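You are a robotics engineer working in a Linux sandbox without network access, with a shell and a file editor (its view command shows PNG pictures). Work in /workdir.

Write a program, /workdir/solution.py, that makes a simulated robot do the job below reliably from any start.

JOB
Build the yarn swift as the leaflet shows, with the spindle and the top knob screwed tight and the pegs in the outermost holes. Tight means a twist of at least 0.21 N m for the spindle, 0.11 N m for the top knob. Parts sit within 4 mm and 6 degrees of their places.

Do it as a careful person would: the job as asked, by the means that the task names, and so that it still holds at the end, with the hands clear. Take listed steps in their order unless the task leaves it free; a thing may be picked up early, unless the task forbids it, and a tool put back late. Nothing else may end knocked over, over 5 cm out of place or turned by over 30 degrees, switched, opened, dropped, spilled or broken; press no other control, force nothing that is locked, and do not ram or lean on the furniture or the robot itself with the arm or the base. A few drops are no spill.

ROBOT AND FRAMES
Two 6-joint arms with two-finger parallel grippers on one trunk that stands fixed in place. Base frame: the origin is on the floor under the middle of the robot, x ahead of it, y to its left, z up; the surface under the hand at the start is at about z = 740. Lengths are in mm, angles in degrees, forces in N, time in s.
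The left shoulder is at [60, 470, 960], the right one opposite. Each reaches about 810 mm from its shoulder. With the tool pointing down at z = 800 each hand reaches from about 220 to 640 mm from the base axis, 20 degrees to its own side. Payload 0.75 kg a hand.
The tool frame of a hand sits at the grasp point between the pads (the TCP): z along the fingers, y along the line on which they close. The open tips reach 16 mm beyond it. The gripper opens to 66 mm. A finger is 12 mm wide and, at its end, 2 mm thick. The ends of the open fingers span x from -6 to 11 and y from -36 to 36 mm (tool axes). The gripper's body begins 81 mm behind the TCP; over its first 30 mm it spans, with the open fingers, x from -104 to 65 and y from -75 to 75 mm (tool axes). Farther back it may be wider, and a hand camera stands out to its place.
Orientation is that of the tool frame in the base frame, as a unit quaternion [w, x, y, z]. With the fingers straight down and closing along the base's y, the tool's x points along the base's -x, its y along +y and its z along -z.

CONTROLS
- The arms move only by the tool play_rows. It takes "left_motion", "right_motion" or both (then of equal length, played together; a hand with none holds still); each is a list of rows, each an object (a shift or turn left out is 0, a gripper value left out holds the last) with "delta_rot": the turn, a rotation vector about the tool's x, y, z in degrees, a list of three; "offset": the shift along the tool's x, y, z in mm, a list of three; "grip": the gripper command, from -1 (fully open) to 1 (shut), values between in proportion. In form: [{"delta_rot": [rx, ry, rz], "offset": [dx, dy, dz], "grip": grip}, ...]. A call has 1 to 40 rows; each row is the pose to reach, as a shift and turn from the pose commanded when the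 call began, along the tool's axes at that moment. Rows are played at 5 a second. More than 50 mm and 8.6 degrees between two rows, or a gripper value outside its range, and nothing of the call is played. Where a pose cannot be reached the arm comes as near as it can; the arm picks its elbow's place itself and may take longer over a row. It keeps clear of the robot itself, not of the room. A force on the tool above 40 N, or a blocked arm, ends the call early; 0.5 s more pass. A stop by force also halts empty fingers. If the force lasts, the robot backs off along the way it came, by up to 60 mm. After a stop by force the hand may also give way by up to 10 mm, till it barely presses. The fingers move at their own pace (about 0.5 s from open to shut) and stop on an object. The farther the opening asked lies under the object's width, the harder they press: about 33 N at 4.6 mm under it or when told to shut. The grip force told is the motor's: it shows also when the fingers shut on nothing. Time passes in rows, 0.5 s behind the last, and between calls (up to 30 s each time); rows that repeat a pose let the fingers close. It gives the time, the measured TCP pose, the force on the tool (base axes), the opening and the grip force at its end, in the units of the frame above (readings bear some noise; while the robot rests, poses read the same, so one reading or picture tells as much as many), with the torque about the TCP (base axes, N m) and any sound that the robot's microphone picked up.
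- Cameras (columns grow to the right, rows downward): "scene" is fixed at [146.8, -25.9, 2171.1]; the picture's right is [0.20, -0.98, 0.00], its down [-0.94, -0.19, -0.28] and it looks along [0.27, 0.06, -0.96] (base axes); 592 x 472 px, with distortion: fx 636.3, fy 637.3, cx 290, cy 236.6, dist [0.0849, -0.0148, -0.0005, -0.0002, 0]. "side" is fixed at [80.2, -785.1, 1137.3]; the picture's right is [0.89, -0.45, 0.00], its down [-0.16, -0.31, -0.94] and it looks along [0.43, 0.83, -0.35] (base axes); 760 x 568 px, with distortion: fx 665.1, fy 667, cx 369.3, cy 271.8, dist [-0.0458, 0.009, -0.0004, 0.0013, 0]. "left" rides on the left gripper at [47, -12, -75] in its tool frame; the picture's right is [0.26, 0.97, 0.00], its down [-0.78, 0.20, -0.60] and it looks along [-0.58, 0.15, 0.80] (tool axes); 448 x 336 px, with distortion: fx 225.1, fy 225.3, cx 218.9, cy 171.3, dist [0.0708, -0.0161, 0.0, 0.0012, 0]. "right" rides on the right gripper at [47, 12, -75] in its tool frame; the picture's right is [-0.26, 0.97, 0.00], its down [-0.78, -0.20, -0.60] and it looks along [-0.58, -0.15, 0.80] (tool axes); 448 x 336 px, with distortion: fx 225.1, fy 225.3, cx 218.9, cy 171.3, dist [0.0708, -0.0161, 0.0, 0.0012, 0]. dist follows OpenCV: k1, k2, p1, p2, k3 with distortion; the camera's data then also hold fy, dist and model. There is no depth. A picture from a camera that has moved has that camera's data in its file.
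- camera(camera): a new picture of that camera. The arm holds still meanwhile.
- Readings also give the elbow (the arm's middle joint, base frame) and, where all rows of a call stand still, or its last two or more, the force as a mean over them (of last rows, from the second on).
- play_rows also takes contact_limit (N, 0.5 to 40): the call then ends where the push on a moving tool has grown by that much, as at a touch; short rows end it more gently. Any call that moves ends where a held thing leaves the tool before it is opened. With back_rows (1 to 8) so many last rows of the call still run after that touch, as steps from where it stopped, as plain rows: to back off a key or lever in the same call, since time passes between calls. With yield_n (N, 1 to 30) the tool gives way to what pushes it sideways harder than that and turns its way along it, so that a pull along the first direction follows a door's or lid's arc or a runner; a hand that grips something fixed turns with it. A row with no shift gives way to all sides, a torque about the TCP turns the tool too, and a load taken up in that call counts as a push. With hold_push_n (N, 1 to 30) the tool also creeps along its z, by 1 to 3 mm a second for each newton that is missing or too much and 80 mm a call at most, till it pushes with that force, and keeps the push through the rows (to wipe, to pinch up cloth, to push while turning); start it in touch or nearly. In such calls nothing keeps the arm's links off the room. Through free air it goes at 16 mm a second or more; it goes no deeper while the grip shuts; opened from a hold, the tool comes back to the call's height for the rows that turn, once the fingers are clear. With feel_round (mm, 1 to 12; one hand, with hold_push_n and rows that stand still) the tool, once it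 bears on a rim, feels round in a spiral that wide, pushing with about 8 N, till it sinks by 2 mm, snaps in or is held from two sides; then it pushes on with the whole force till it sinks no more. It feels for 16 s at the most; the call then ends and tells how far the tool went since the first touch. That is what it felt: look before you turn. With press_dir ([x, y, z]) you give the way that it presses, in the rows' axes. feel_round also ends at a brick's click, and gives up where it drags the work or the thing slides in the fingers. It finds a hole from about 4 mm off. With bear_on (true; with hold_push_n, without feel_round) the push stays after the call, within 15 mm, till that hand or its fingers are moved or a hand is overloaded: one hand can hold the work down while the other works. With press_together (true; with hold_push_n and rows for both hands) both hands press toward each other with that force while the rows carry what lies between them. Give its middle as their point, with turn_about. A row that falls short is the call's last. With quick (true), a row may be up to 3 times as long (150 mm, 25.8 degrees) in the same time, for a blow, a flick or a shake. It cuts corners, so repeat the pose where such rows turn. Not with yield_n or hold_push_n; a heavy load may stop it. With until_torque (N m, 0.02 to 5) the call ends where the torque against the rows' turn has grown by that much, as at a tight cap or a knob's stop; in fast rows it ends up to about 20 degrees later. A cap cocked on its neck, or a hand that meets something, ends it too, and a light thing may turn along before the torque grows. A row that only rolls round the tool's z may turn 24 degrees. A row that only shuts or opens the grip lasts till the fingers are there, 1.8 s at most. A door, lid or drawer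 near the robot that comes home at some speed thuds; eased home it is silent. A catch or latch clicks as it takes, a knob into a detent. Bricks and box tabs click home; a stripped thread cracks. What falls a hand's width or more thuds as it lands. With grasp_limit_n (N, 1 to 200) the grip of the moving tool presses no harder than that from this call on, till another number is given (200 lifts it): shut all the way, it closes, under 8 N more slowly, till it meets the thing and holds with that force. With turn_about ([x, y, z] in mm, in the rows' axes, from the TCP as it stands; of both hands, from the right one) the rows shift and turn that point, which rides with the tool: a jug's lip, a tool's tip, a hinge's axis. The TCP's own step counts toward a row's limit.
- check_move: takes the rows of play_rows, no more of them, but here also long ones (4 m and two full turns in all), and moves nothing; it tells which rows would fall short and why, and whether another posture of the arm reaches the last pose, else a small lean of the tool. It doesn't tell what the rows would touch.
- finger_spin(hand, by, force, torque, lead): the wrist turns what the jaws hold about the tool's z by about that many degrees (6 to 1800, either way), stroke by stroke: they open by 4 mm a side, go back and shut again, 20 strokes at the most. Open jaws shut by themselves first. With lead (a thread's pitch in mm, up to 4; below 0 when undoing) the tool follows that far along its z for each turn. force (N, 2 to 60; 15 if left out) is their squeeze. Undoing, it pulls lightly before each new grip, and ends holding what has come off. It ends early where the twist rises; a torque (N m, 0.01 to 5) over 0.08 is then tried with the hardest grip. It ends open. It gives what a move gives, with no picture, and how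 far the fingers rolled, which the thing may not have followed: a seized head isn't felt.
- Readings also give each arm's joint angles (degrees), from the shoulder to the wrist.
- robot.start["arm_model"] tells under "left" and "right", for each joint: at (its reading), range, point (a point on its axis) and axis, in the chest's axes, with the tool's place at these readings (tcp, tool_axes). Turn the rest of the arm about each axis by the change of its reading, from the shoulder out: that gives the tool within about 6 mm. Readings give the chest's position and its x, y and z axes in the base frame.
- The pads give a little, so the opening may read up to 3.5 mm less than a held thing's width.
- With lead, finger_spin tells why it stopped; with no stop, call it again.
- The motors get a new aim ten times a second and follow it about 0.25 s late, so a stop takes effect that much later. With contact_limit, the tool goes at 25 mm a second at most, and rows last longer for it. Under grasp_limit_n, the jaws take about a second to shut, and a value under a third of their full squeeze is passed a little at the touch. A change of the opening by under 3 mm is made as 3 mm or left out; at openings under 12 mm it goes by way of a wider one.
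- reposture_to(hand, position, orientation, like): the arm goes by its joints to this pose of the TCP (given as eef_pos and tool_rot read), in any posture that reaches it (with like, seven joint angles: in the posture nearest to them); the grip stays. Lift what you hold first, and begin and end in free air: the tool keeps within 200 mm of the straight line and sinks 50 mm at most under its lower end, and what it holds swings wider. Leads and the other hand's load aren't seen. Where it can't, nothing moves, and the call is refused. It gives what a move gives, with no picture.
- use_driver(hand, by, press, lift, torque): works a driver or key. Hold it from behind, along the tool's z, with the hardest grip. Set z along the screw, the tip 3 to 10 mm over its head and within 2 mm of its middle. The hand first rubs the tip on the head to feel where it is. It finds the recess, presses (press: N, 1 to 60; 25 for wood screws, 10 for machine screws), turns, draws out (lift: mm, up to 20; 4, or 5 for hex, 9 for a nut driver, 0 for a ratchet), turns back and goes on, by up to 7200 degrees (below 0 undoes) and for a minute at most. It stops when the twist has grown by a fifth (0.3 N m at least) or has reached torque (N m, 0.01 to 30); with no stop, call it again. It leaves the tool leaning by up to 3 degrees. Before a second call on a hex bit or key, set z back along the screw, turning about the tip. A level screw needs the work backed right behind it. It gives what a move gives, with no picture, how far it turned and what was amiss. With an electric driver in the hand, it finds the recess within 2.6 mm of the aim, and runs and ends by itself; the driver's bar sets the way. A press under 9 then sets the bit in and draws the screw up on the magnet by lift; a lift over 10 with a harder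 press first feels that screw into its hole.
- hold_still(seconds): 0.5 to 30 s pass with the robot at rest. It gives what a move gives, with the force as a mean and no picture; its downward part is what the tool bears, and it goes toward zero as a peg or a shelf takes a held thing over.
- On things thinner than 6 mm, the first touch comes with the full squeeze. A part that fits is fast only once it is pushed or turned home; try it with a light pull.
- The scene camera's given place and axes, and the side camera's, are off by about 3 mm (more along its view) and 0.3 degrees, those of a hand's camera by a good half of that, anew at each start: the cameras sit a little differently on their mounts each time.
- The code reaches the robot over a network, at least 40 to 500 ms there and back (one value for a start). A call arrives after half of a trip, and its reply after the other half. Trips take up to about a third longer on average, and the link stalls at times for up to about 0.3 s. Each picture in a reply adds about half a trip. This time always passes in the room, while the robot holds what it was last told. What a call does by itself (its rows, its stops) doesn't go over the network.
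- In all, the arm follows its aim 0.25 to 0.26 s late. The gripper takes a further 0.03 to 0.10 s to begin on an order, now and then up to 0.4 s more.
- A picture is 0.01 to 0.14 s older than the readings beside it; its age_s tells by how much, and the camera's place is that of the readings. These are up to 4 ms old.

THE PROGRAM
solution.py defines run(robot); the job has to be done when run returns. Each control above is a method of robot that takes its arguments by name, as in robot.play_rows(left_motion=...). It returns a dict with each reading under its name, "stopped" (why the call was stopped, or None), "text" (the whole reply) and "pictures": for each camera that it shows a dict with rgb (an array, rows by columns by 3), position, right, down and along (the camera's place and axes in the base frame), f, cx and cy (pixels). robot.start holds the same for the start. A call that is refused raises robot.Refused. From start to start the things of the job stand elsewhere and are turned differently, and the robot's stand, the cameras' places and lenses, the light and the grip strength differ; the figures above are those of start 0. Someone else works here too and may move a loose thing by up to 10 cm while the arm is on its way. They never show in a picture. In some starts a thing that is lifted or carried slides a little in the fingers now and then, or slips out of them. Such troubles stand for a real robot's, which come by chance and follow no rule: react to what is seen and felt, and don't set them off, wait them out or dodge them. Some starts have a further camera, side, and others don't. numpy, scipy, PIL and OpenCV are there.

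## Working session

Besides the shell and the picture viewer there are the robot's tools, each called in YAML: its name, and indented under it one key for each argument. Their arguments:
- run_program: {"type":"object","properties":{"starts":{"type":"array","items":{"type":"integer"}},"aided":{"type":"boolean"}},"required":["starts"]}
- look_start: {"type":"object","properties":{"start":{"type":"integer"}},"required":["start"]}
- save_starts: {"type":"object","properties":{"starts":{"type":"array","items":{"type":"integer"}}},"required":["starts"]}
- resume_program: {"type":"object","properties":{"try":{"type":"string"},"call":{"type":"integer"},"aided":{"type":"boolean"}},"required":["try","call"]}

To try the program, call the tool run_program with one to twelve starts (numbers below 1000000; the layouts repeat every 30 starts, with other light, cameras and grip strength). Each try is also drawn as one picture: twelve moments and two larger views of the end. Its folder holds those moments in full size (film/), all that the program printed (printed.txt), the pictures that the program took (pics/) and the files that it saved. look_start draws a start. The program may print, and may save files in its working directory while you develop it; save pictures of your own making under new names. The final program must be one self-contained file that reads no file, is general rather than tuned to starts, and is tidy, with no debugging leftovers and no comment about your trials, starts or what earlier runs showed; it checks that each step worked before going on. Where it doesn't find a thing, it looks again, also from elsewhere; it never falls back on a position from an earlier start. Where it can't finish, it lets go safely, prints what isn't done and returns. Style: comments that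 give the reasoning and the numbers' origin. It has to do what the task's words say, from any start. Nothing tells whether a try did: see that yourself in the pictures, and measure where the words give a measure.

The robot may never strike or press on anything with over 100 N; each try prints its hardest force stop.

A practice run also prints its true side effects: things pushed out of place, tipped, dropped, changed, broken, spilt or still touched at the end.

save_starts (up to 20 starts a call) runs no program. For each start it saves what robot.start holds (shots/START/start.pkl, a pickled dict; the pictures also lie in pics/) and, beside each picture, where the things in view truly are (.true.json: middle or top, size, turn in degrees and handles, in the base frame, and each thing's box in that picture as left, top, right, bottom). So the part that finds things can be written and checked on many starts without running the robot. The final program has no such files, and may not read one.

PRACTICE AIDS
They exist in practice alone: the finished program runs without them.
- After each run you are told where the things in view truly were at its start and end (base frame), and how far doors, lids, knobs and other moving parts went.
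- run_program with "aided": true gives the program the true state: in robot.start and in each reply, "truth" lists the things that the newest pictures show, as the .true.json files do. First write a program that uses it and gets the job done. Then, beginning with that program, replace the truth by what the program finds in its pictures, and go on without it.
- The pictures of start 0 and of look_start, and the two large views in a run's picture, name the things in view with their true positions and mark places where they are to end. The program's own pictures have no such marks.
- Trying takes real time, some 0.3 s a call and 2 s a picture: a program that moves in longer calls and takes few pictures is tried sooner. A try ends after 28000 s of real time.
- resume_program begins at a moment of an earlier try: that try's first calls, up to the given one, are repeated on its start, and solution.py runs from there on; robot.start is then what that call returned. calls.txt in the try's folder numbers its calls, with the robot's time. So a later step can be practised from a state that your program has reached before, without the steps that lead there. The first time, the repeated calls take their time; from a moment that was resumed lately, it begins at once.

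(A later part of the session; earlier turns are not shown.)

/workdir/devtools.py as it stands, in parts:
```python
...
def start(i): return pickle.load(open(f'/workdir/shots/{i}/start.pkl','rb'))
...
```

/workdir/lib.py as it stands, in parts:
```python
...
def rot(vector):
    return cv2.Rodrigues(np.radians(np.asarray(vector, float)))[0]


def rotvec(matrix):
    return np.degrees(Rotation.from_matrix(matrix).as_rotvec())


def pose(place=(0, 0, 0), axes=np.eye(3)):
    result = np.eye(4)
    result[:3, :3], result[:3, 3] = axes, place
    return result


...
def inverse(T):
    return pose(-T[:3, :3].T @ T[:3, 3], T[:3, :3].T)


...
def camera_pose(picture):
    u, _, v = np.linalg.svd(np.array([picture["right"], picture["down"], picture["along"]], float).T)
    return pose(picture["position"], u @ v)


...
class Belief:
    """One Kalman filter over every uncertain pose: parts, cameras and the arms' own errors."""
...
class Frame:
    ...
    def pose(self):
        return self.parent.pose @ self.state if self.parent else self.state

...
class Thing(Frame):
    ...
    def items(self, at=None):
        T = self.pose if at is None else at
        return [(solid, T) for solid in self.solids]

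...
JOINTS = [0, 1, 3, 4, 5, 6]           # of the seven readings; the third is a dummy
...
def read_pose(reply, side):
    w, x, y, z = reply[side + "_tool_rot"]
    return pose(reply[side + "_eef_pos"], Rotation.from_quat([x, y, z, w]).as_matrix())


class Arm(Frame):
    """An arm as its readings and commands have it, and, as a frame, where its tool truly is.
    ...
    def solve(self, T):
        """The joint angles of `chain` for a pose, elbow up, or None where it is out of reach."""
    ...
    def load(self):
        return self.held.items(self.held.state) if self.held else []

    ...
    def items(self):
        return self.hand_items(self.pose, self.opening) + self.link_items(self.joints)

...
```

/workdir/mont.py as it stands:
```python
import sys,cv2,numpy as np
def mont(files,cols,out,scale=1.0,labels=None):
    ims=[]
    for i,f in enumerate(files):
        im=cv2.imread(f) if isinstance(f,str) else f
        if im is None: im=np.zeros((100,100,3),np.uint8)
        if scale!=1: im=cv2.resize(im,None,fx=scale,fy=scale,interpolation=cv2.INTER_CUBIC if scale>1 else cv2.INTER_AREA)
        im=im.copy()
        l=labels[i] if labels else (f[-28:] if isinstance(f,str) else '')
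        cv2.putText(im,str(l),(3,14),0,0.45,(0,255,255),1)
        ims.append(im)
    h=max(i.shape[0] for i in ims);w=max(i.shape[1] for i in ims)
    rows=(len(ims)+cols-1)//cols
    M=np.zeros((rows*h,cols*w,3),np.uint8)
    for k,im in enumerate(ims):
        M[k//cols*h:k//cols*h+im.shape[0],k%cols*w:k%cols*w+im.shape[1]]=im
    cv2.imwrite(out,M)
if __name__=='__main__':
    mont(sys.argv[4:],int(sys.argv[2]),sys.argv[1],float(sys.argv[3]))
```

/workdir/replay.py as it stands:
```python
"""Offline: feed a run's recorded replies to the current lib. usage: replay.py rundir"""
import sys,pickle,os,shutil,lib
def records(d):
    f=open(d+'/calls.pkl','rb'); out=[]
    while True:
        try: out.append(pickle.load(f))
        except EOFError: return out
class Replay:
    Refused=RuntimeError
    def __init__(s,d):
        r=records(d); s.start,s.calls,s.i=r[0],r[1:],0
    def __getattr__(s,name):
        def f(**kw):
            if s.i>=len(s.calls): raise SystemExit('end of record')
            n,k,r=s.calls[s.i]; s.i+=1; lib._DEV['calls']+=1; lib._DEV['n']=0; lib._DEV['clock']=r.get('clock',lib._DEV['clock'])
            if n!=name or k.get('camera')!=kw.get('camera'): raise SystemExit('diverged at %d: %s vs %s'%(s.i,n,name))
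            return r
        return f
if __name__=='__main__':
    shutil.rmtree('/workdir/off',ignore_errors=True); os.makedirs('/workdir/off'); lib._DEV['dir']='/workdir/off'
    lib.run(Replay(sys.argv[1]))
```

View /workdir/v/a.png

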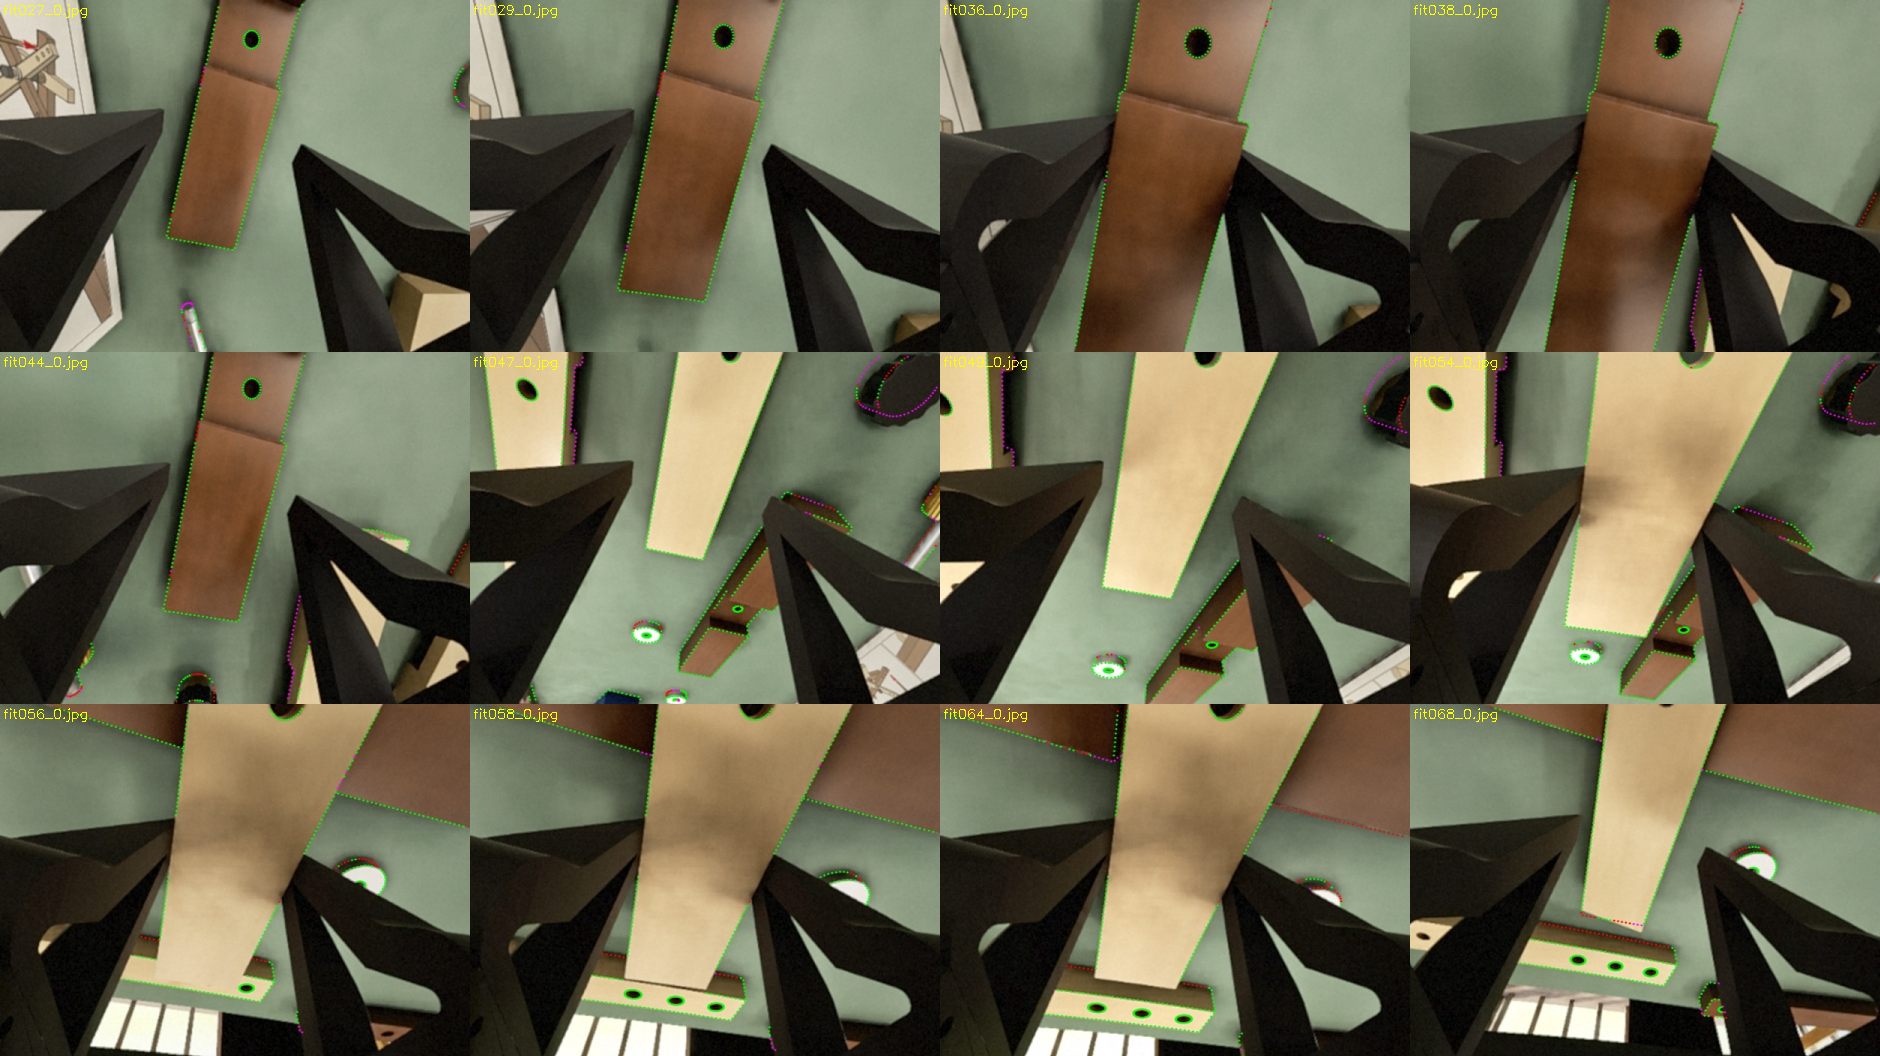

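```bash
cd /workdir && cat > t10.py <<'EOF'
from devtools import *
from replay import records
import sys
R=records(sys.argv[1]); S=R[0]; side=sys.argv[2]; a=Arm(Belief(),S,side); C=read_pose(S,side); lo,hi=int(sys.argv[3]),int(sys.argv[4])
last=a.joints; lastc=a.solve(C)
for i,(n,k,r) in enumerate(R[1:],1):
    if n=='camera':
        if k['camera']!=side: continue
        q=a.solve(camera_pose(r['pictures'][side])@inverse(a.mount)); rows=[]
    else:
        rows=k.get(side+'_motion',[]); q=a.solve(read_pose(r,side))
        if rows: C=C@pose(rows[-1].get('offset',[0,0,0]),rot(rows[-1].get('delta_rot',[0,0,0])))
    c=a.solve(C)
    if lo<=i<=hi: print(i,n[:4],len(rows),'dcmd',c-lastc,'dq',q-last,'lag',c-q, r.get(side+'_contact_force',''))
    last,lastc=q,c
EOF
python3 t10.py runs/008_start6 left 26 68 | sed 's/  */ /g'
```

```text
26 play 30 dcmd [ 62.66 73.74 -55.49 24.79 -23.17 100.27] dq [ 63.18 72.96 -56.99 23.47 -22.22 102.01] lag [ 0.24 -0.04 1.3 -0.1 -0.82 -0.37] [2.3, -1.3, 3.2]
27 came 0 dcmd [0. 0. 0. 0. 0. 0.] dq [ 0.04 -0.06 0.08 -0.16 -0.1 -0.06] lag [ 0.2 0.01 1.22 0.06 -0.72 -0.31] 
28 play 3 dcmd [ 1.24 3.83 -1.82 0.34 -2.54 -1.32] dq [ 1.16 3.92 -1.12 0.12 -2.53 -0.67] lag [ 0.29 -0.07 0.53 0.28 -0.73 -0.96] [-11.2, 5.4, 2.5]
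29 came 0 dcmd [0. 0. 0. 0. 0. 0.] dq [ 0.03 -0.21 0.4 0.02 -0.23 -0.17] lag [ 0.26 0.14 0.13 0.26 -0.51 -0.8 ] 
30 play 4 dcmd [ 0.98 3.19 -1.8 0.24 -1.63 -0.01] dq [ 1.06 3.64 -2.57 0.16 -0.95 -0.09] lag [ 0.17 -0.31 0.9 0.34 -1.18 -0.72] [-12.4, 6.3, 3.0]
31 play 1 dcmd [-0.15 -1.2 0.65 0.09 -0.22 -0.1 ] dq [ 0. -0.02 -0.05 0.25 -0.45 -0.27] lag [ 0.02 -1.49 1.6 0.18 -0.95 -0.55] [8.1, -3.9, -2.7]
32 play 1 dcmd [-0.07 -0.18 0.3 0.01 -0.08 0.4 ] dq [-0.02 -0.08 0.61 0.32 -0.42 -0.02] lag [-0.03 -1.59 1.28 -0.12 -0.61 -0.13] [14.3, -7.1, -1.9]
33 play 1 dcmd [-0.05 -0.11 0.06 -0.89 0.46 0. ] dq [ 0.05 -0.12 0.1 -0.63 0.23 0.21] lag [-0.13 -1.57 1.24 -0.38 -0.38 -0.34] [14.6, -7.8, -3.3]
34 play 1 dcmd [0. 0. 0. 0. 0. 0.] dq [-0.04 -0.12 0.16 -0.12 0.2 -0.12] lag [-0.1 -1.45 1.08 -0.26 -0.58 -0.22] [8.9, -4.1, -0.4]
35 play 5 dcmd [ 0.19 -3.96 -0.47 -1.03 3.86 2.28] dq [-0.04 -3.38 0.42 -1.26 3.59 2.01] lag [ 0.13 -2.03 0.19 -0.03 -0.31 0.05] [3.7, -1.6, -6.4]
36 came 0 dcmd [0. 0. 0. 0. 0. 0.] dq [ 0.06 -0.11 0.12 -0.12 -0.05 -0.06] lag [ 0.07 -1.92 0.08 0.09 -0.26 0.11] 
37 play 9 dcmd [ -4.21 -24.39 48.34 7.38 -22.5 -12.2 ] dq [ -3.77 -24.89 47.75 7.48 -22.58 -11.83] lag [-0.38 -1.43 0.68 -0. -0.18 -0.25] [8.8, -3.7, -6.6]
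38 came 0 dcmd [0. 0. 0. 0. 0. 0.] dq [ 0.05 -0.21 0.26 -0.12 -0.1 -0.02] lag [-0.43 -1.22 0.41 0.11 -0.08 -0.24] 
39 play 4 dcmd [-0.04 5.49 -0.57 1.84 -3.58 -2.57] dq [-0.21 4.09 -0.04 2.1 -3.06 -2.91] lag [-0.26 0.18 -0.12 -0.15 -0.6 0.1 ] [-6.8, 2.0, 2.1]
40 play 1 dcmd [-0.04 0.18 -0.17 -0.64 -0.02 0.86] dq [ 0. 0.11 0.05 -0.51 -0.46 0.59] lag [-0.3 0.26 -0.33 -0.27 -0.15 0.37] [-5.5, 2.0, 1.1]
41 play 4 dcmd [-0.04 1.24 -0.25 1.21 -0.74 -1.51] dq [-0.09 1.2 -0.49 0.8 -0.28 -0.97] lag [-0.26 0.29 -0.09 0.14 -0.62 -0.17] [-7.2, 2.8, 2.9]
42 play 1 dcmd [0. 0. 0. 0. 0. 0.] dq [-0.01 0.06 -0.11 0.5 -0.31 -0.11] lag [-0.25 0.24 0.02 -0.36 -0.3 -0.06] [-8.0, 2.5, 3.3]
43 play 5 dcmd [-2.08 -7.69 2.45 -2.52 4.65 1.93] dq [-2.01 -6.27 1.74 -2.45 4.42 1.74] lag [-0.32 -1.19 0.73 -0.43 -0.08 0.13] [7.4, -3.7, -3.8]
44 came 0 dcmd [0. 0. 0. 0. 0. 0.] dq [-0. -0.15 0.1 -0.12 0.14 -0. ] lag [-0.32 -1.04 0.63 -0.31 -0.21 0.13] 
45 play 29 dcmd [ 5.89 -24.88 14.14 -30.32 14.73 -140.19] dq [ 5.17 -25.22 14.2 -30.21 14.62 -139.95] lag [ 0.4 -0.69 0.57 -0.42 -0.1 -0.11] [6.7, -3.0, -1.4]
46 play 6 dcmd [ 0.24 9.94 5.9 -0.27 -14.5 -6.94] dq [ 0.36 8.67 5.85 -0.21 -14.21 -7.15] lag [ 0.28 0.58 0.62 -0.48 -0.39 0.09] [-0.1, -0.5, 2.5]
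47 came 0 dcmd [0. 0. 0. 0. 0. 0.] dq [-0.05 0.08 -0.08 0.11 0.12 -0.22] lag [ 0.33 0.5 0.7 -0.59 -0.51 0.31] 
48 play 3 dcmd [ 0.13 5.13 0.82 -0.68 -5.91 0.67] dq [ 0.08 5.1 0.85 -0.47 -5.96 0.36] lag [ 0.38 0.53 0.67 -0.8 -0.46 0.63] [1.9, 0.4, 2.1]
49 came 0 dcmd [0. 0. 0. 0. 0. 0.] dq [-0.01 0.11 -0.17 0.09 0.14 -0.13] lag [ 0.39 0.42 0.84 -0.89 -0.6 0.76] 
50 play 4 dcmd [ 0.13 3.93 0.16 -0.07 -4.04 0.04] dq [ 0.18 3.91 0.31 -0.34 -4.26 0.09] lag [ 0.34 0.44 0.69 -0.63 -0.38 0.71] [1.1, 0.5, 2.3]
51 play 1 dcmd [ 0.04 0.02 -0.35 0.25 0.35 0.05] dq [ 0.25 0.1 -0.02 -0.06 0.02 0.13] lag [ 0.13 0.36 0.36 -0.32 -0.05 0.62] [-0.8, 1.9, 1.2]
52 play 1 dcmd [0. 0. 0. 0. 0. 0.] dq [ 0.02 -0.01 0.01 0. -0.01 0.1 ] lag [ 0.11 0.37 0.35 -0.32 -0.04 0.52] [0.7, -0.3, 2.1]
53 play 5 dcmd [-0.06 -7.45 -0.89 -0.06 6.48 -0.22] dq [-0.04 -6.25 -0.17 -0.04 6.46 0.02] lag [ 0.09 -0.83 -0.37 -0.33 -0.02 0.28] [-1.0, 0.6, -6.0]
54 came 0 dcmd [0. 0. 0. 0. 0. 0.] dq [-0.04 0.07 -0.22 0.14 0.2 -0.19] lag [ 0.13 -0.9 -0.15 -0.47 -0.22 0.47] 
55 play 38 dcmd [ 12.59 16.37 -26.31 0.22 11.69 -83.69] dq [ 12.6 15.19 -27.03 -0.7 11.81 -82.7 ] lag [ 0.12 0.28 0.57 0.45 -0.34 -0.52] [1.2, -0.5, 1.5]
56 came 0 dcmd [0. 0. 0. 0. 0. 0.] dq [ 0.01 0.15 -0.33 0. 0.38 -0.07] lag [ 0.12 0.13 0.9 0.45 -0.72 -0.45] 
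57 play 3 dcmd [-0.18 1.86 0.36 0.21 -2.4 -0.22] dq [-0.05 1.69 0.74 0.57 -2.8 -0.36] lag [-0.01 0.3 0.52 0.09 -0.32 -0.32] [0.6, -0.9, 1.6]
58 came 0 dcmd [0. 0. 0. 0. 0. 0.] dq [ 0.08 0.13 -0.26 -0.07 0.32 0.11] lag [-0.09 0.18 0.78 0.15 -0.63 -0.43] 
59 play 2 dcmd [-0.17 0.52 0.11 0.07 -0.71 -0.07] dq [-0.08 0.56 0.29 0.05 -0.88 -0.23] lag [-0.18 0.13 0.6 0.17 -0.45 -0.26] [-0.3, 0.0, 1.1]
60 play 1 dcmd [-0.02 -1.49 0.01 0.02 -0.03 0.34] dq [-0.01 -0.05 0.1 0.15 -0.28 0. ] lag [-0.18 -1.31 0.51 0.04 -0.2 0.08] [6.5, -6.1, -5.0]
61 play 1 dcmd [ 0.15 -0.06 -0.76 -0.57 0.39 -0. ] dq [ 0.01 -0.14 -0.07 -0.27 0.51 0.07] lag [-0.04 -1.24 -0.18 -0.25 -0.32 0.01] [1.4, 0.2, -4.8]
62 play 1 dcmd [-0.16 -0.02 0.37 0.59 -0.41 -0.34] dq [-0. -0.02 -0. 0.06 -0.29 -0.04] lag [-0.2 -1.23 0.2 0.28 -0.43 -0.29] [2.9, -3.6, -5.3]
63 play 5 dcmd [ 0.15 2.51 0.06 -0.23 -1.14 0.33] dq [ 0.01 0.5 -0.09 0.1 -0.89 0.04] lag [-0.06 0.78 0.35 -0.05 -0.68 0. ] [-5.5, 4.1, 9.3]
64 came 0 dcmd [0. 0. 0. 0. 0. 0.] dq [ 0.07 0.07 -0.19 0.08 0.08 -0.02] lag [-0.13 0.7 0.54 -0.13 -0.76 0.02] 
65 play 5 dcmd [-0.26 1.37 0.18 0.17 -0.96 -0.1 ] dq [-0.1 0.37 0.14 0.2 -0.77 -0.08] lag [-0.3 1.7 0.58 -0.17 -0.95 0. ] [-5.8, 2.5, 17.8]
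66 play 1 dcmd [0. 0. 0. 0. 0. 0.] dq [-0.01 0.02 -0.09 0.09 0.16 -0.06] lag [-0.29 1.68 0.67 -0.25 -1.11 0.07] [0.7, -1.1, -0.3]
67 play 5 dcmd [ 0.21 -7.6 -1.48 0.15 6.62 0. ] dq [-0. -4.73 -0.73 -0.08 5.72 0.08] lag [-0.08 -1.19 -0.08 -0.02 -0.21 -0.01] [-1.4, 0.4, -4.1]
68 came 0 dcmd [0. 0. 0. 0. 0. 0.] dq [ 0.06 0.12 -0.3 -0.05 0.4 0.03] lag [-0.14 -1.31 0.22 0.03 -0.61 -0.04] 
```

```bash
cd /workdir && sed -n '/^def run/,$p' runs/006_start0/solution.py | head -70; python3 - <<'EOF'
from devtools import *
from replay import records
R=records('runs/008_start6'); S=R[0]; a=Arm(Belief(),S,'right')
for i,(n,k,r) in enumerate(R[1:],1):
    if n!='camera' and 27<i<45: print(i,r['clock'],r['right_eef_pos'],r['right_tool_rot'],r['right_joint angles'])
print(R[59][2]['text'])
EOF
```

```text
def run(robot):
    b=B(robot); go=b.go; out=[]
    h='left'; ch=Chain(robot.start,h)
    def ik(p,R,q):
        q=np.array(q,float)
        for _ in range(12):
            p1,R1,P,A=ch.fk(q,True); J=np.r_[np.radians(np.cross(A,p1-P)).T,A.T]
            q+=np.linalg.solve(J,np.r_[p-p1,lg(R@R1.T)])
        return q
    def joints(r): return np.array(r[h+'_joint angles'])[[0,1,3,4,5,6]]
    def step(tag,q,n=1,hold=0):
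        p0,R0=b.cmd[h]; p,R=ch.fk(q); d=R0.T@(p-p0); w=lg(R0.T@R)
        r=robot.play_rows(left_motion=[dict(offset=list(d*min(k,n)/n),delta_rot=list(w*min(k,n)/n)) for k in range(1,n+1+hold)]); b.cmd[h]=(p,R)
        out.append((tag,q.copy(),r)); return r
    go('right',[250,-450,1050],DOWN)
    for P0 in ([400,80,850],[330,400,850]):
        r=go(h,P0,DOWN); q0=ik(np.array(P0,float),DOWN,joints(r)); q=q0.copy()
        for s in [1]*8+[-1]*16+[1]*12:
            q=q+s*np.array([.1,.15,.2,.3,.3,.3]); step('stair',q)
        for k in range(3): out.append(('still',q.copy(),robot.hold_still(seconds=1)))
        rng=np.random.default_rng(0)
        for k in range(24):
            q=q0+rng.normal(size=6)*np.array([.4,.6,.8,1,1,1]); step('rand',q,1+k%2*2,0)
            if k%4<2: out.append(('still',q.copy(),robot.hold_still(seconds=.5)))
    pickle.dump(out,open('dyn.pkl','wb'))
    print('-----')
    P=np.array([400,50,790.]); go(h,P,DOWN,grip=1)
    for z in (770,762,756,750,744,738,730,750,790): go(h,[400,50,z],DOWN)
    r=go(h,[400,50,730],DOWN,contact_limit=5,show=True)
    def rel(d,**k):
        r=robot.play_rows(left_motion=[dict(offset=list(np.array(d)*min(i,3)/3)) for i in range(1,6)],**k); print('rel',d,r[h+'_eef_pos'],r[h+'_contact_force'],r['stopped'])
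    rel([0,0,0]); rel([0,0,-40]); rel([0,0,20]); rel([0,0,10]); rel([0,0,0],hold_push_n=8); rel([0,0,0]); rel([0,0,-40])
    r=robot.reposture_to(hand=h,position=[400,50,850],orientation=[0,0,1,0]); print(r[h+'_eef_pos'],r['clock'])
28 82.2 [270.1, -643.2, 1068.2] [0.01, 0.339, 0.941, 0.007] [-40.3, -16.9, 0.0, 106.2, 1.2, 89.9, -0.8]
30 84.5 [270.1, -643.2, 1068.2] [0.01, 0.339, 0.941, 0.007] [-40.3, -16.9, 0.0, 106.2, 1.1, 89.9, -0.8]
31 85.5 [270.1, -643.2, 1068.3] [0.01, 0.339, 0.941, 0.007] [-40.3, -16.9, 0.0, 106.2, 1.1, 89.9, -0.8]
32 86.6 [270.1, -643.2, 1068.2] [0.01, 0.339, 0.941, 0.007] [-40.3, -16.9, 0.0, 106.2, 1.1, 89.9, -0.8]
33 87.8 [270.1, -643.2, 1068.2] [0.01, 0.339, 0.941, 0.007] [-40.3, -16.9, 0.0, 106.2, 1.1, 89.9, -0.8]
34 89.5 [270.1, -643.2, 1068.2] [0.01, 0.339, 0.941, 0.007] [-40.3, -16.9, 0.0, 106.2, 1.1, 89.9, -0.8]
35 91.4 [270.1, -643.2, 1068.2] [0.01, 0.339, 0.941, 0.007] [-40.3, -16.9, 0.0, 106.3, 1.1, 89.9, -0.8]
37 94.7 [270.1, -643.2, 1068.3] [0.01, 0.339, 0.941, 0.007] [-40.3, -16.9, 0.0, 106.3, 1.1, 89.9, -0.8]
39 97.2 [270.0, -643.2, 1068.3] [0.01, 0.339, 0.941, 0.007] [-40.3, -17.0, 0.0, 106.3, 1.1, 89.9, -0.8]
40 98.2 [270.0, -643.2, 1068.3] [0.01, 0.339, 0.941, 0.007] [-40.3, -17.0, 0.0, 106.3, 1.1, 89.9, -0.8]
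41 99.9 [270.0, -643.2, 1068.3] [0.01, 0.339, 0.941, 0.007] [-40.3, -17.0, 0.0, 106.3, 1.1, 89.9, -0.8]
42 101.2 [270.0, -643.2, 1068.3] [0.01, 0.339, 0.941, 0.007] [-40.3, -17.0, 0.0, 106.3, 1.1, 89.9, -0.8]
43 103.0 [270.0, -643.2, 1068.4] [0.01, 0.339, 0.941, 0.007] [-40.3, -17.0, 0.0, 106.3, 1.1, 89.9, -0.8]
clock: 135.2
left_eef_pos: [427.3, 180.8, 773.9]
left_tool_rot: [0.008, 1.0, -0.009, -0.007]
left_contact_force: [-0.3, 0.0, 1.1]
left_torque: [0.11, 0.18, 0.06]
left_grip_width: 43.4
left_gripper_force: 32.7
left_joint angles: [37.7, 38.1, 0.0, 90.1, 1.5, 51.9, -144.2]
left_elbow: [244.0, 328.0, 1159.0]
right_eef_pos: [269.8, -643.2, 1068.6]
right_tool_rot: [0.011, 0.34, 0.941, 0.006]
right_contact_force: [0.1, -0.9, 0.0]
right_torque: [0.0, -0.02, 0.0]
right_grip_width: 66.1
right_gripper_force: 0.1
right_joint angles: [-40.4, -17.0, 0.0, 106.3, 1.1, 89.9, -0.7]
right_elbow: [36.0, -450.0, 1263.8]
left joints allow a turn about the tool's z of: [30.0, -320.0]
chest position: [-0.0, 0.0, 960.1]
chest axes: [[1.0, 0.0, 0.0], [0.0, 1.0, 0.0], [0.0, 0.0, 1.0]]
```

```bash
cd /workdir && python3 - <<'EOF'
from devtools import *
D=pickle.load(open('runs/006_start0/dyn.pkl','rb')); a=Arm(Belief(),start(0),'left')
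last=None
for i,(t,q,r) in enumerate(D[:62]):
    m=a.solve(read_pose(r,'left'))
    if i>=14 and (i<27 or i>33): print(t,r['clock'],'lag',q-m,'dq',m-last, r['left_eef_pos'])
    last=m
EOF
```

```text
stair 19.2 lag [-0.32 -0.74 -0.3  -0.08 -0.28 -0.26] dq [-0.1   0.02 -0.14 -0.48 -0.24 -0.5 ] [391.9, 81.6, 839.6]
stair 20.2 lag [-0.43 -0.88 -0.08  0.   -0.55 -0.58] dq [ 0.   -0.01 -0.42 -0.38 -0.03  0.02] [394.4, 80.6, 841.7]
stair 21.1 lag [-0.44 -0.91 -0.26 -0.05 -0.19 -0.42] dq [-0.08 -0.12 -0.02 -0.24 -0.66 -0.46] [397.3, 79.6, 842.8]
stair 22.0 lag [-0.41 -1.1  -0.15 -0.22 -0.21 -0.64] dq [-0.13  0.03 -0.31 -0.13 -0.29 -0.08] [400.2, 78.7, 844.0]
stair 22.9 lag [-0.47 -1.23  0.02 -0.16 -0.59 -0.46] dq [-0.04 -0.02 -0.38 -0.37  0.09 -0.48] [402.5, 78.4, 846.0]
stair 23.9 lag [-0.34 -1.27 -0.1  -0.24 -0.44 -0.25] dq [-0.24 -0.11 -0.08 -0.21 -0.45 -0.5 ] [406.1, 78.6, 847.4]
stair 24.8 lag [-0.33 -1.13 -0.21 -0.06 -0.24 -0.28] dq [-0.11 -0.29 -0.08 -0.48 -0.5  -0.28] [409.8, 78.2, 850.5]
stair 25.8 lag [-0.41 -1.   -0.29 -0.14 -0.15 -0.63] dq [-0.03 -0.28 -0.13 -0.22 -0.39  0.05] [412.2, 76.9, 853.8]
stair 26.7 lag [-0.32 -1.11 -0.41 -0.35 -0.15 -0.2 ] dq [-0.19 -0.04 -0.08 -0.09 -0.3  -0.73] [414.7, 77.1, 854.6]
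stair 27.6 lag [-0.23 -1.13 -0.42 -0.47 -0.29 -0.26] dq [-0.19 -0.14 -0.19 -0.18 -0.16 -0.24] [417.6, 77.3, 856.9]
stair 28.6 lag [-0.15 -1.1   0.27  0.08 -0.62  0.07] dq [ 0.02  0.12 -0.49 -0.24  0.62 -0.03] [418.2, 77.6, 858.2]
stair 29.5 lag [-0.07 -0.8   0.23  0.04 -0.21  0.23] dq [ 0.02 -0.15  0.24  0.34 -0.11  0.14] [416.8, 77.2, 858.3]
stair 30.4 lag [ 0.06 -0.6   0.35  0.07 -0.11  0.43] dq [-0.03 -0.05  0.07  0.27  0.21  0.1 ] [415.7, 77.6, 858.3]
stair 38.0 lag [ 0.19  0.4   0.49  0.16  0.01 -0.03] dq [0.2  0.04 0.32 0.05 0.12 0.75] [394.9, 80.6, 849.0]
stair 38.9 lag [ 0.26  0.25  0.71  0.03 -0.52  0.27] dq [ 0.03  0.29 -0.02  0.43  0.84  0.  ] [391.4, 82.0, 846.6]
still 40.6 lag [ 0.27  0.23  0.69 -0.06 -0.55  0.43] dq [-0.01  0.02  0.02  0.09  0.03 -0.16] [391.1, 82.1, 846.3]
still 42.4 lag [ 0.28  0.24  0.58 -0.06 -0.46  0.44] dq [-0.01 -0.01  0.11  0.   -0.09 -0.01] [391.0, 82.3, 845.9]
still 44.1 lag [ 0.24  0.22  0.54 -0.05 -0.24  0.28] dq [ 0.04  0.02  0.04 -0.01 -0.22  0.15] [391.1, 81.7, 845.5]
rand 45.0 lag [-0.14 -0.48  0.31 -0.17 -0.61 -0.57] dq [ 0.03  0.02 -0.05 -0.98 -1.36  0.01] [396.6, 79.9, 845.4]
still 46.2 lag [-0.16 -0.49  0.35 -0.08 -0.57 -0.63] dq [ 0.02  0.01 -0.04 -0.09 -0.05  0.06] [396.9, 79.7, 845.5]
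rand 47.6 lag [ 0.26  0.19 -0.49 -0.23  0.22 -0.52] dq [ 0.05 -0.03 -0.23 -1.22 -0.87 -0.43] [402.4, 78.7, 846.9]
still 48.8 lag [ 0.24  0.16 -0.43 -0.23  0.18 -0.42] dq [ 0.01  0.02 -0.06  0.    0.04 -0.1 ] [402.4, 78.5, 847.0]
rand 49.7 lag [-0.3  -0.49 -0.65  0.06  0.26 -0.35] dq [-0.91 -0.05 -0.22  0.25 -0.   -0.43] [408.8, 82.5, 848.5]
rand 51.1 lag [ 0.24  0.16  0.55  0.13 -0.49  0.36] dq [ 0.56  0.11 -0.3   2.02  0.64 -0.04] [399.5, 75.4, 849.0]
rand 52.0 lag [ 0.39 -0.46  0.07 -0.44 -0.53  0.17] dq [ 0.04  0.05 -0.02 -1.71  0.24  0.06] [402.9, 79.5, 848.6]
still 53.3 lag [ 0.25 -0.43  0.06 -0.18 -0.48  0.16] dq [ 0.14 -0.03  0.01 -0.26 -0.05  0.  ] [402.7, 79.1, 848.8]
rand 54.6 lag [-0.41 -0.52  0.38  0.13 -0.08 -0.01] dq [-0.1  -0.09  0.15  1.15  0.27  0.31] [399.5, 78.4, 848.9]
still 55.8 lag [-0.34 -0.47  0.31 -0.04 -0.05  0.13] dq [-0.08 -0.05  0.07  0.17 -0.03 -0.14] [399.5, 78.6, 849.0]
rand 56.8 lag [-0.18 -0.5   0.32  0.18 -0.07  0.09] dq [-0.01  0.07  0.75  0.74 -1.45  1.2 ] [398.4, 76.4, 844.7]
rand 58.1 lag [ 0.26  0.03 -0.03 -0.13 -0.12  0.2 ] dq [ 0.36  0.02 -0.07 -1.5   2.77  0.33] [393.5, 84.5, 845.0]
rand 59.0 lag [ 0.27  0.33  0.09 -0.11 -0.13 -0.22] dq [ 0.17  0.02 -0.04 -0.92 -1.46 -0.88] [398.1, 81.5, 844.9]
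still 60.2 lag [ 0.29  0.34  0.05 -0.18 -0.01 -0.17] dq [-0.02 -0.01  0.04  0.08 -0.12 -0.05] [398.2, 81.3, 844.8]
rand 61.6 lag [-0.53 -0.19  0.03  0.23 -0.22 -0.66] dq [-0.41 -0.03  0.08  1.49 -0.97 -0.83] [399.3, 78.3, 844.6]
still 62.8 lag [-0.52 -0.19  0.06  0.23 -0.24 -0.65] dq [-0.01  0.01 -0.03 -0.    0.03 -0.01] [399.4, 78.3, 844.7]
rand 63.9 lag [-0.17 -1.01  0.26 -0.05  0.14 -0.22] dq [-0.01 -0.12  0.84 -0.91  1.13 -0.02] [396.3, 86.5, 841.8]
rand 65.2 lag [ 0.24  0.38 -0.15 -0.03 -0.45  0.4 ] dq [ 0.4   0.11 -0.47 -1.73  0.32  0.32] [398.7, 86.9, 843.2]
rand 66.1 lag [-0.01 -0.83  0.87  0.2  -0.66  0.18] dq [ 0.01  0.05 -0.07  0.65 -0.51  0.47] [398.3, 83.9, 843.0]
still 67.3 lag [-0.02 -0.82  0.84  0.2  -0.65  0.17] dq [ 0.01 -0.01  0.02  0.   -0.01  0.01] [398.2, 83.9, 843.0]
rand 68.6 lag [-0.32  0.14  0.15  0.1  -0.54 -0.36] dq [-0.07  0.62 -0.62  0.78  0.18 -1.5 ] [397.7, 81.6, 840.4]
still 69.9 lag [-0.33  0.2   0.05  0.12 -0.35 -0.36] dq [ 0.   -0.07  0.1  -0.01 -0.2   0.01] [397.9, 81.4, 840.5]
rand 70.8 lag [-0.19 -0.64  0.41  0.06 -0.38  0.47] dq [-0.67  0.02 -0.05  1.98 -0.34  1.94] [398.5, 80.0, 840.6]
```

```bash
cd /workdir && python3 - <<'EOF'
from devtools import *
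from replay import records
R=records('runs/008_start6'); S=R[0]; a=Arm(Belief(),S,'left')
A=[];Bq=[];P=[]
for i,(n,k,r) in enumerate(R[1:],1):
    if n!='camera':
        j=np.array(r['left_joint angles'])[JOINTS]; T=read_pose(r,'left'); q=a.solve(T)
        if i>14: A.append(q-j)
    elif k['camera']=='left':
        C=camera_pose(r['pictures']['left'])@inverse(a.mount); qc=a.solve(C); Bq.append(qc-j)
        print(i,'pose-j',q-j,'cam-j',qc-j,'cam-pose mm',C[:3,3]-T[:3,3],'deg',rotvec(C[:3,:3]@T[:3,:3].T))
print(np.mean(A,0),np.std(A,0),np.mean(Bq,0),np.std(Bq,0)); print({k:v for k,v in r['pictures']['left'].items() if k!='rgb'})
EOF
```

```text
16 pose-j [-0.02 -0.06  0.06  0.06 -0.1   0.11] cam-j [-0.12 -0.05  0.01  0.13 -0.05 -0.07] cam-pose mm [0.22 0.16 0.23] deg [-0.06  0.05 -0.07]
18 pose-j [ 0.03  0.05 -0.04  0.04  0.03  0.01] cam-j [-0.07  0.17 -0.24  0.18  0.17 -0.18] cam-pose mm [ 0.47 -0.25  0.19] deg [-0.05  0.15 -0.07]
20 pose-j [ 0.01  0.04 -0.12 -0.04  0.06  0.04] cam-j [ 0.    0.04 -0.03 -0.05 -0.05  0.24] cam-pose mm [ 0.03 -0.01 -0.44] deg [-0.01 -0.01  0.21]
23 pose-j [ 0.01 -0.01  0.04 -0.02  0.04  0.02] cam-j [-0.01  0.23 -0.42  0.05  0.41  0.01] cam-pose mm [ 0.33 -0.3   0.4 ] deg [ 0.03  0.16 -0.05]
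27 pose-j [ 0.04 -0.03  0.02  0.03 -0.03  0.05] cam-j [ 0.08 -0.08  0.1  -0.13 -0.13 -0.01] cam-pose mm [ 0.02  0.08 -0.05] deg [ 0.12 -0.15 -0.09]
29 pose-j [ 0.03  0.03 -0.22 -0.11  0.04  0.22] cam-j [ 0.06 -0.18  0.18 -0.09 -0.18  0.05] cam-pose mm [-0.57 -0.02  0.13] deg [-0.01 -0.09 -0.08]
36 pose-j [-0.01  0.03  0.05  0.02  0.02  0.17] cam-j [ 0.05 -0.07  0.16 -0.1  -0.03  0.11] cam-pose mm [-0.26 -0.16  0.36] deg [ 0.09 -0.11 -0.13]
38 pose-j [-0.02  0.04  0.01 -0.03 -0.01  0.17] cam-j [ 0.03 -0.17  0.27 -0.14 -0.11  0.16] cam-pose mm [-0.91  0.3   0.44] deg [ 0.1  -0.08 -0.1 ]
44 pose-j [ 0.03  0.02  0.02 -0.11 -0.01  0.19] cam-j [ 0.02 -0.14  0.11 -0.23  0.13  0.19] cam-pose mm [-0.67  0.35  0.72] deg [ 0.06  0.04 -0.13]
47 pose-j [ 0.05  0.01 -0.04  0.05 -0.06  0.09] cam-j [ 0.01  0.1  -0.12  0.16  0.06 -0.12] cam-pose mm [-0.05  0.03 -0.24] deg [-0.03  0.14 -0.1 ]
49 pose-j [-0.02 -0.01  0.04  0.09 -0.01 -0.06] cam-j [-0.03  0.11 -0.13  0.18  0.13 -0.19] cam-pose mm [ 0.32 -0.32 -0.15] deg [-0.02  0.1  -0.05]
54 pose-j [-0.02  0.06 -0.    0.05  0.04  0.05] cam-j [-0.05  0.12 -0.22  0.18  0.25 -0.14] cam-pose mm [ 0.62 -0.42  0.38] deg [-0.07  0.08 -0.06]
56 pose-j [ 0.04  0.01  0.05 -0.02 -0.04  0.06] cam-j [ 0.05  0.16 -0.28 -0.01  0.34 -0.01] cam-pose mm [ 0.26 -0.3   0.17] deg [ 0.12  0.16 -0.08]
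58 pose-j [ 0.    0.05  0.05  0.06 -0.07 -0.06] cam-j [ 0.08  0.18 -0.21 -0.01  0.25  0.04] cam-pose mm [-0.12 -0.5   0.03] deg [ 0.15  0.12 -0.02]
64 pose-j [-0.    0.03 -0.08 -0.11  0.11  0.09] cam-j [ 0.07  0.11 -0.27 -0.03  0.18  0.07] cam-pose mm [ 0.11 -1.14  0.19] deg [-0.08  0.01 -0.04]
68 pose-j [-0.04 -0.03  0.05  0.07 -0.01  0.01] cam-j [ 0.02  0.09 -0.25  0.03  0.4   0.04] cam-pose mm [-0.09 -0.4   0.31] deg [ 0.16  0.16 -0.06]
[ 0.01  0.02 -0.03 -0.    0.02  0.05] [0.03 0.05 0.08 0.07 0.08 0.1 ] [ 0.01  0.04 -0.08  0.01  0.11  0.01] [0.06 0.13 0.2  0.13 0.18 0.12]
{'position': array([477.2, 191.8, 885. ]), 'right': array([ 0.24, -0.97,  0.02]), 'down': array([-0.77, -0.18,  0.61]), 'along': array([-0.59, -0.16, -0.79]), 'f': 225.1, 'cx': 218.9, 'cy': 171.3, 'fy': 225.3, 'dist': array([ 0.07, -0.02,  0.  ,  0.  ,  0.  ]), 'model': 'radial', 'age_s': 0.04}
```

```bash
cd /workdir && python3 - <<'EOF'
from devtools import *
from replay import records
for s in ('left','right'):
    M=[inverse(read_pose(start(i),s))@camera_pose(start(i)['pictures'][s]) for i in range(30)]
    V=np.array([np.r_[m[:3,3],rotvec(m[:3,:3]@M[0][:3,:3].T)] for m in M]); print(s,V.mean(0),V.std(0))
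R=records('runs/008_start6'); S=R[0]; M0=inverse(read_pose(S,'left'))@camera_pose(S['pictures']['left']); V=[]
for i,(n,k,r) in enumerate(R[1:],1):
    if n!='camera': T=read_pose(r,'left')
    elif k['camera']=='left':
        m=inverse(T)@camera_pose(r['pictures']['left']); V.append(np.r_[m[:3,3],rotvec(m[:3,:3]@M0[:3,:3].T)]); p=r['pictures']['left']
print(M0[:3,3],np.mean(V,0),np.std(V,0)); print(p['position'].tolist(),p['right'].tolist(), S['pictures']['left']['right'].tolist(),S['left_tool_rot'])
EOF
```

```text
left [ 47.06 -12.52 -75.28  -0.     0.01  -0.04] [0.25 0.27 0.15 0.06 0.06 0.06]
right [ 46.96  12.67 -74.34   0.    -0.04   0.02] [0.72 0.77 0.21 0.06 0.06 0.06]
[ 47.05 -12.93 -75.14] [ 47.14 -12.38 -75.27   0.07  -0.07   0.06] [0.24 0.3  0.27 0.07 0.06 0.08]
[477.2, 191.8, 885.0] [0.2411, -0.9703, 0.0233] [-0.2535, 0.9672, 0.0192] [-0.008, 0.002, 1.0, 0.007]
```

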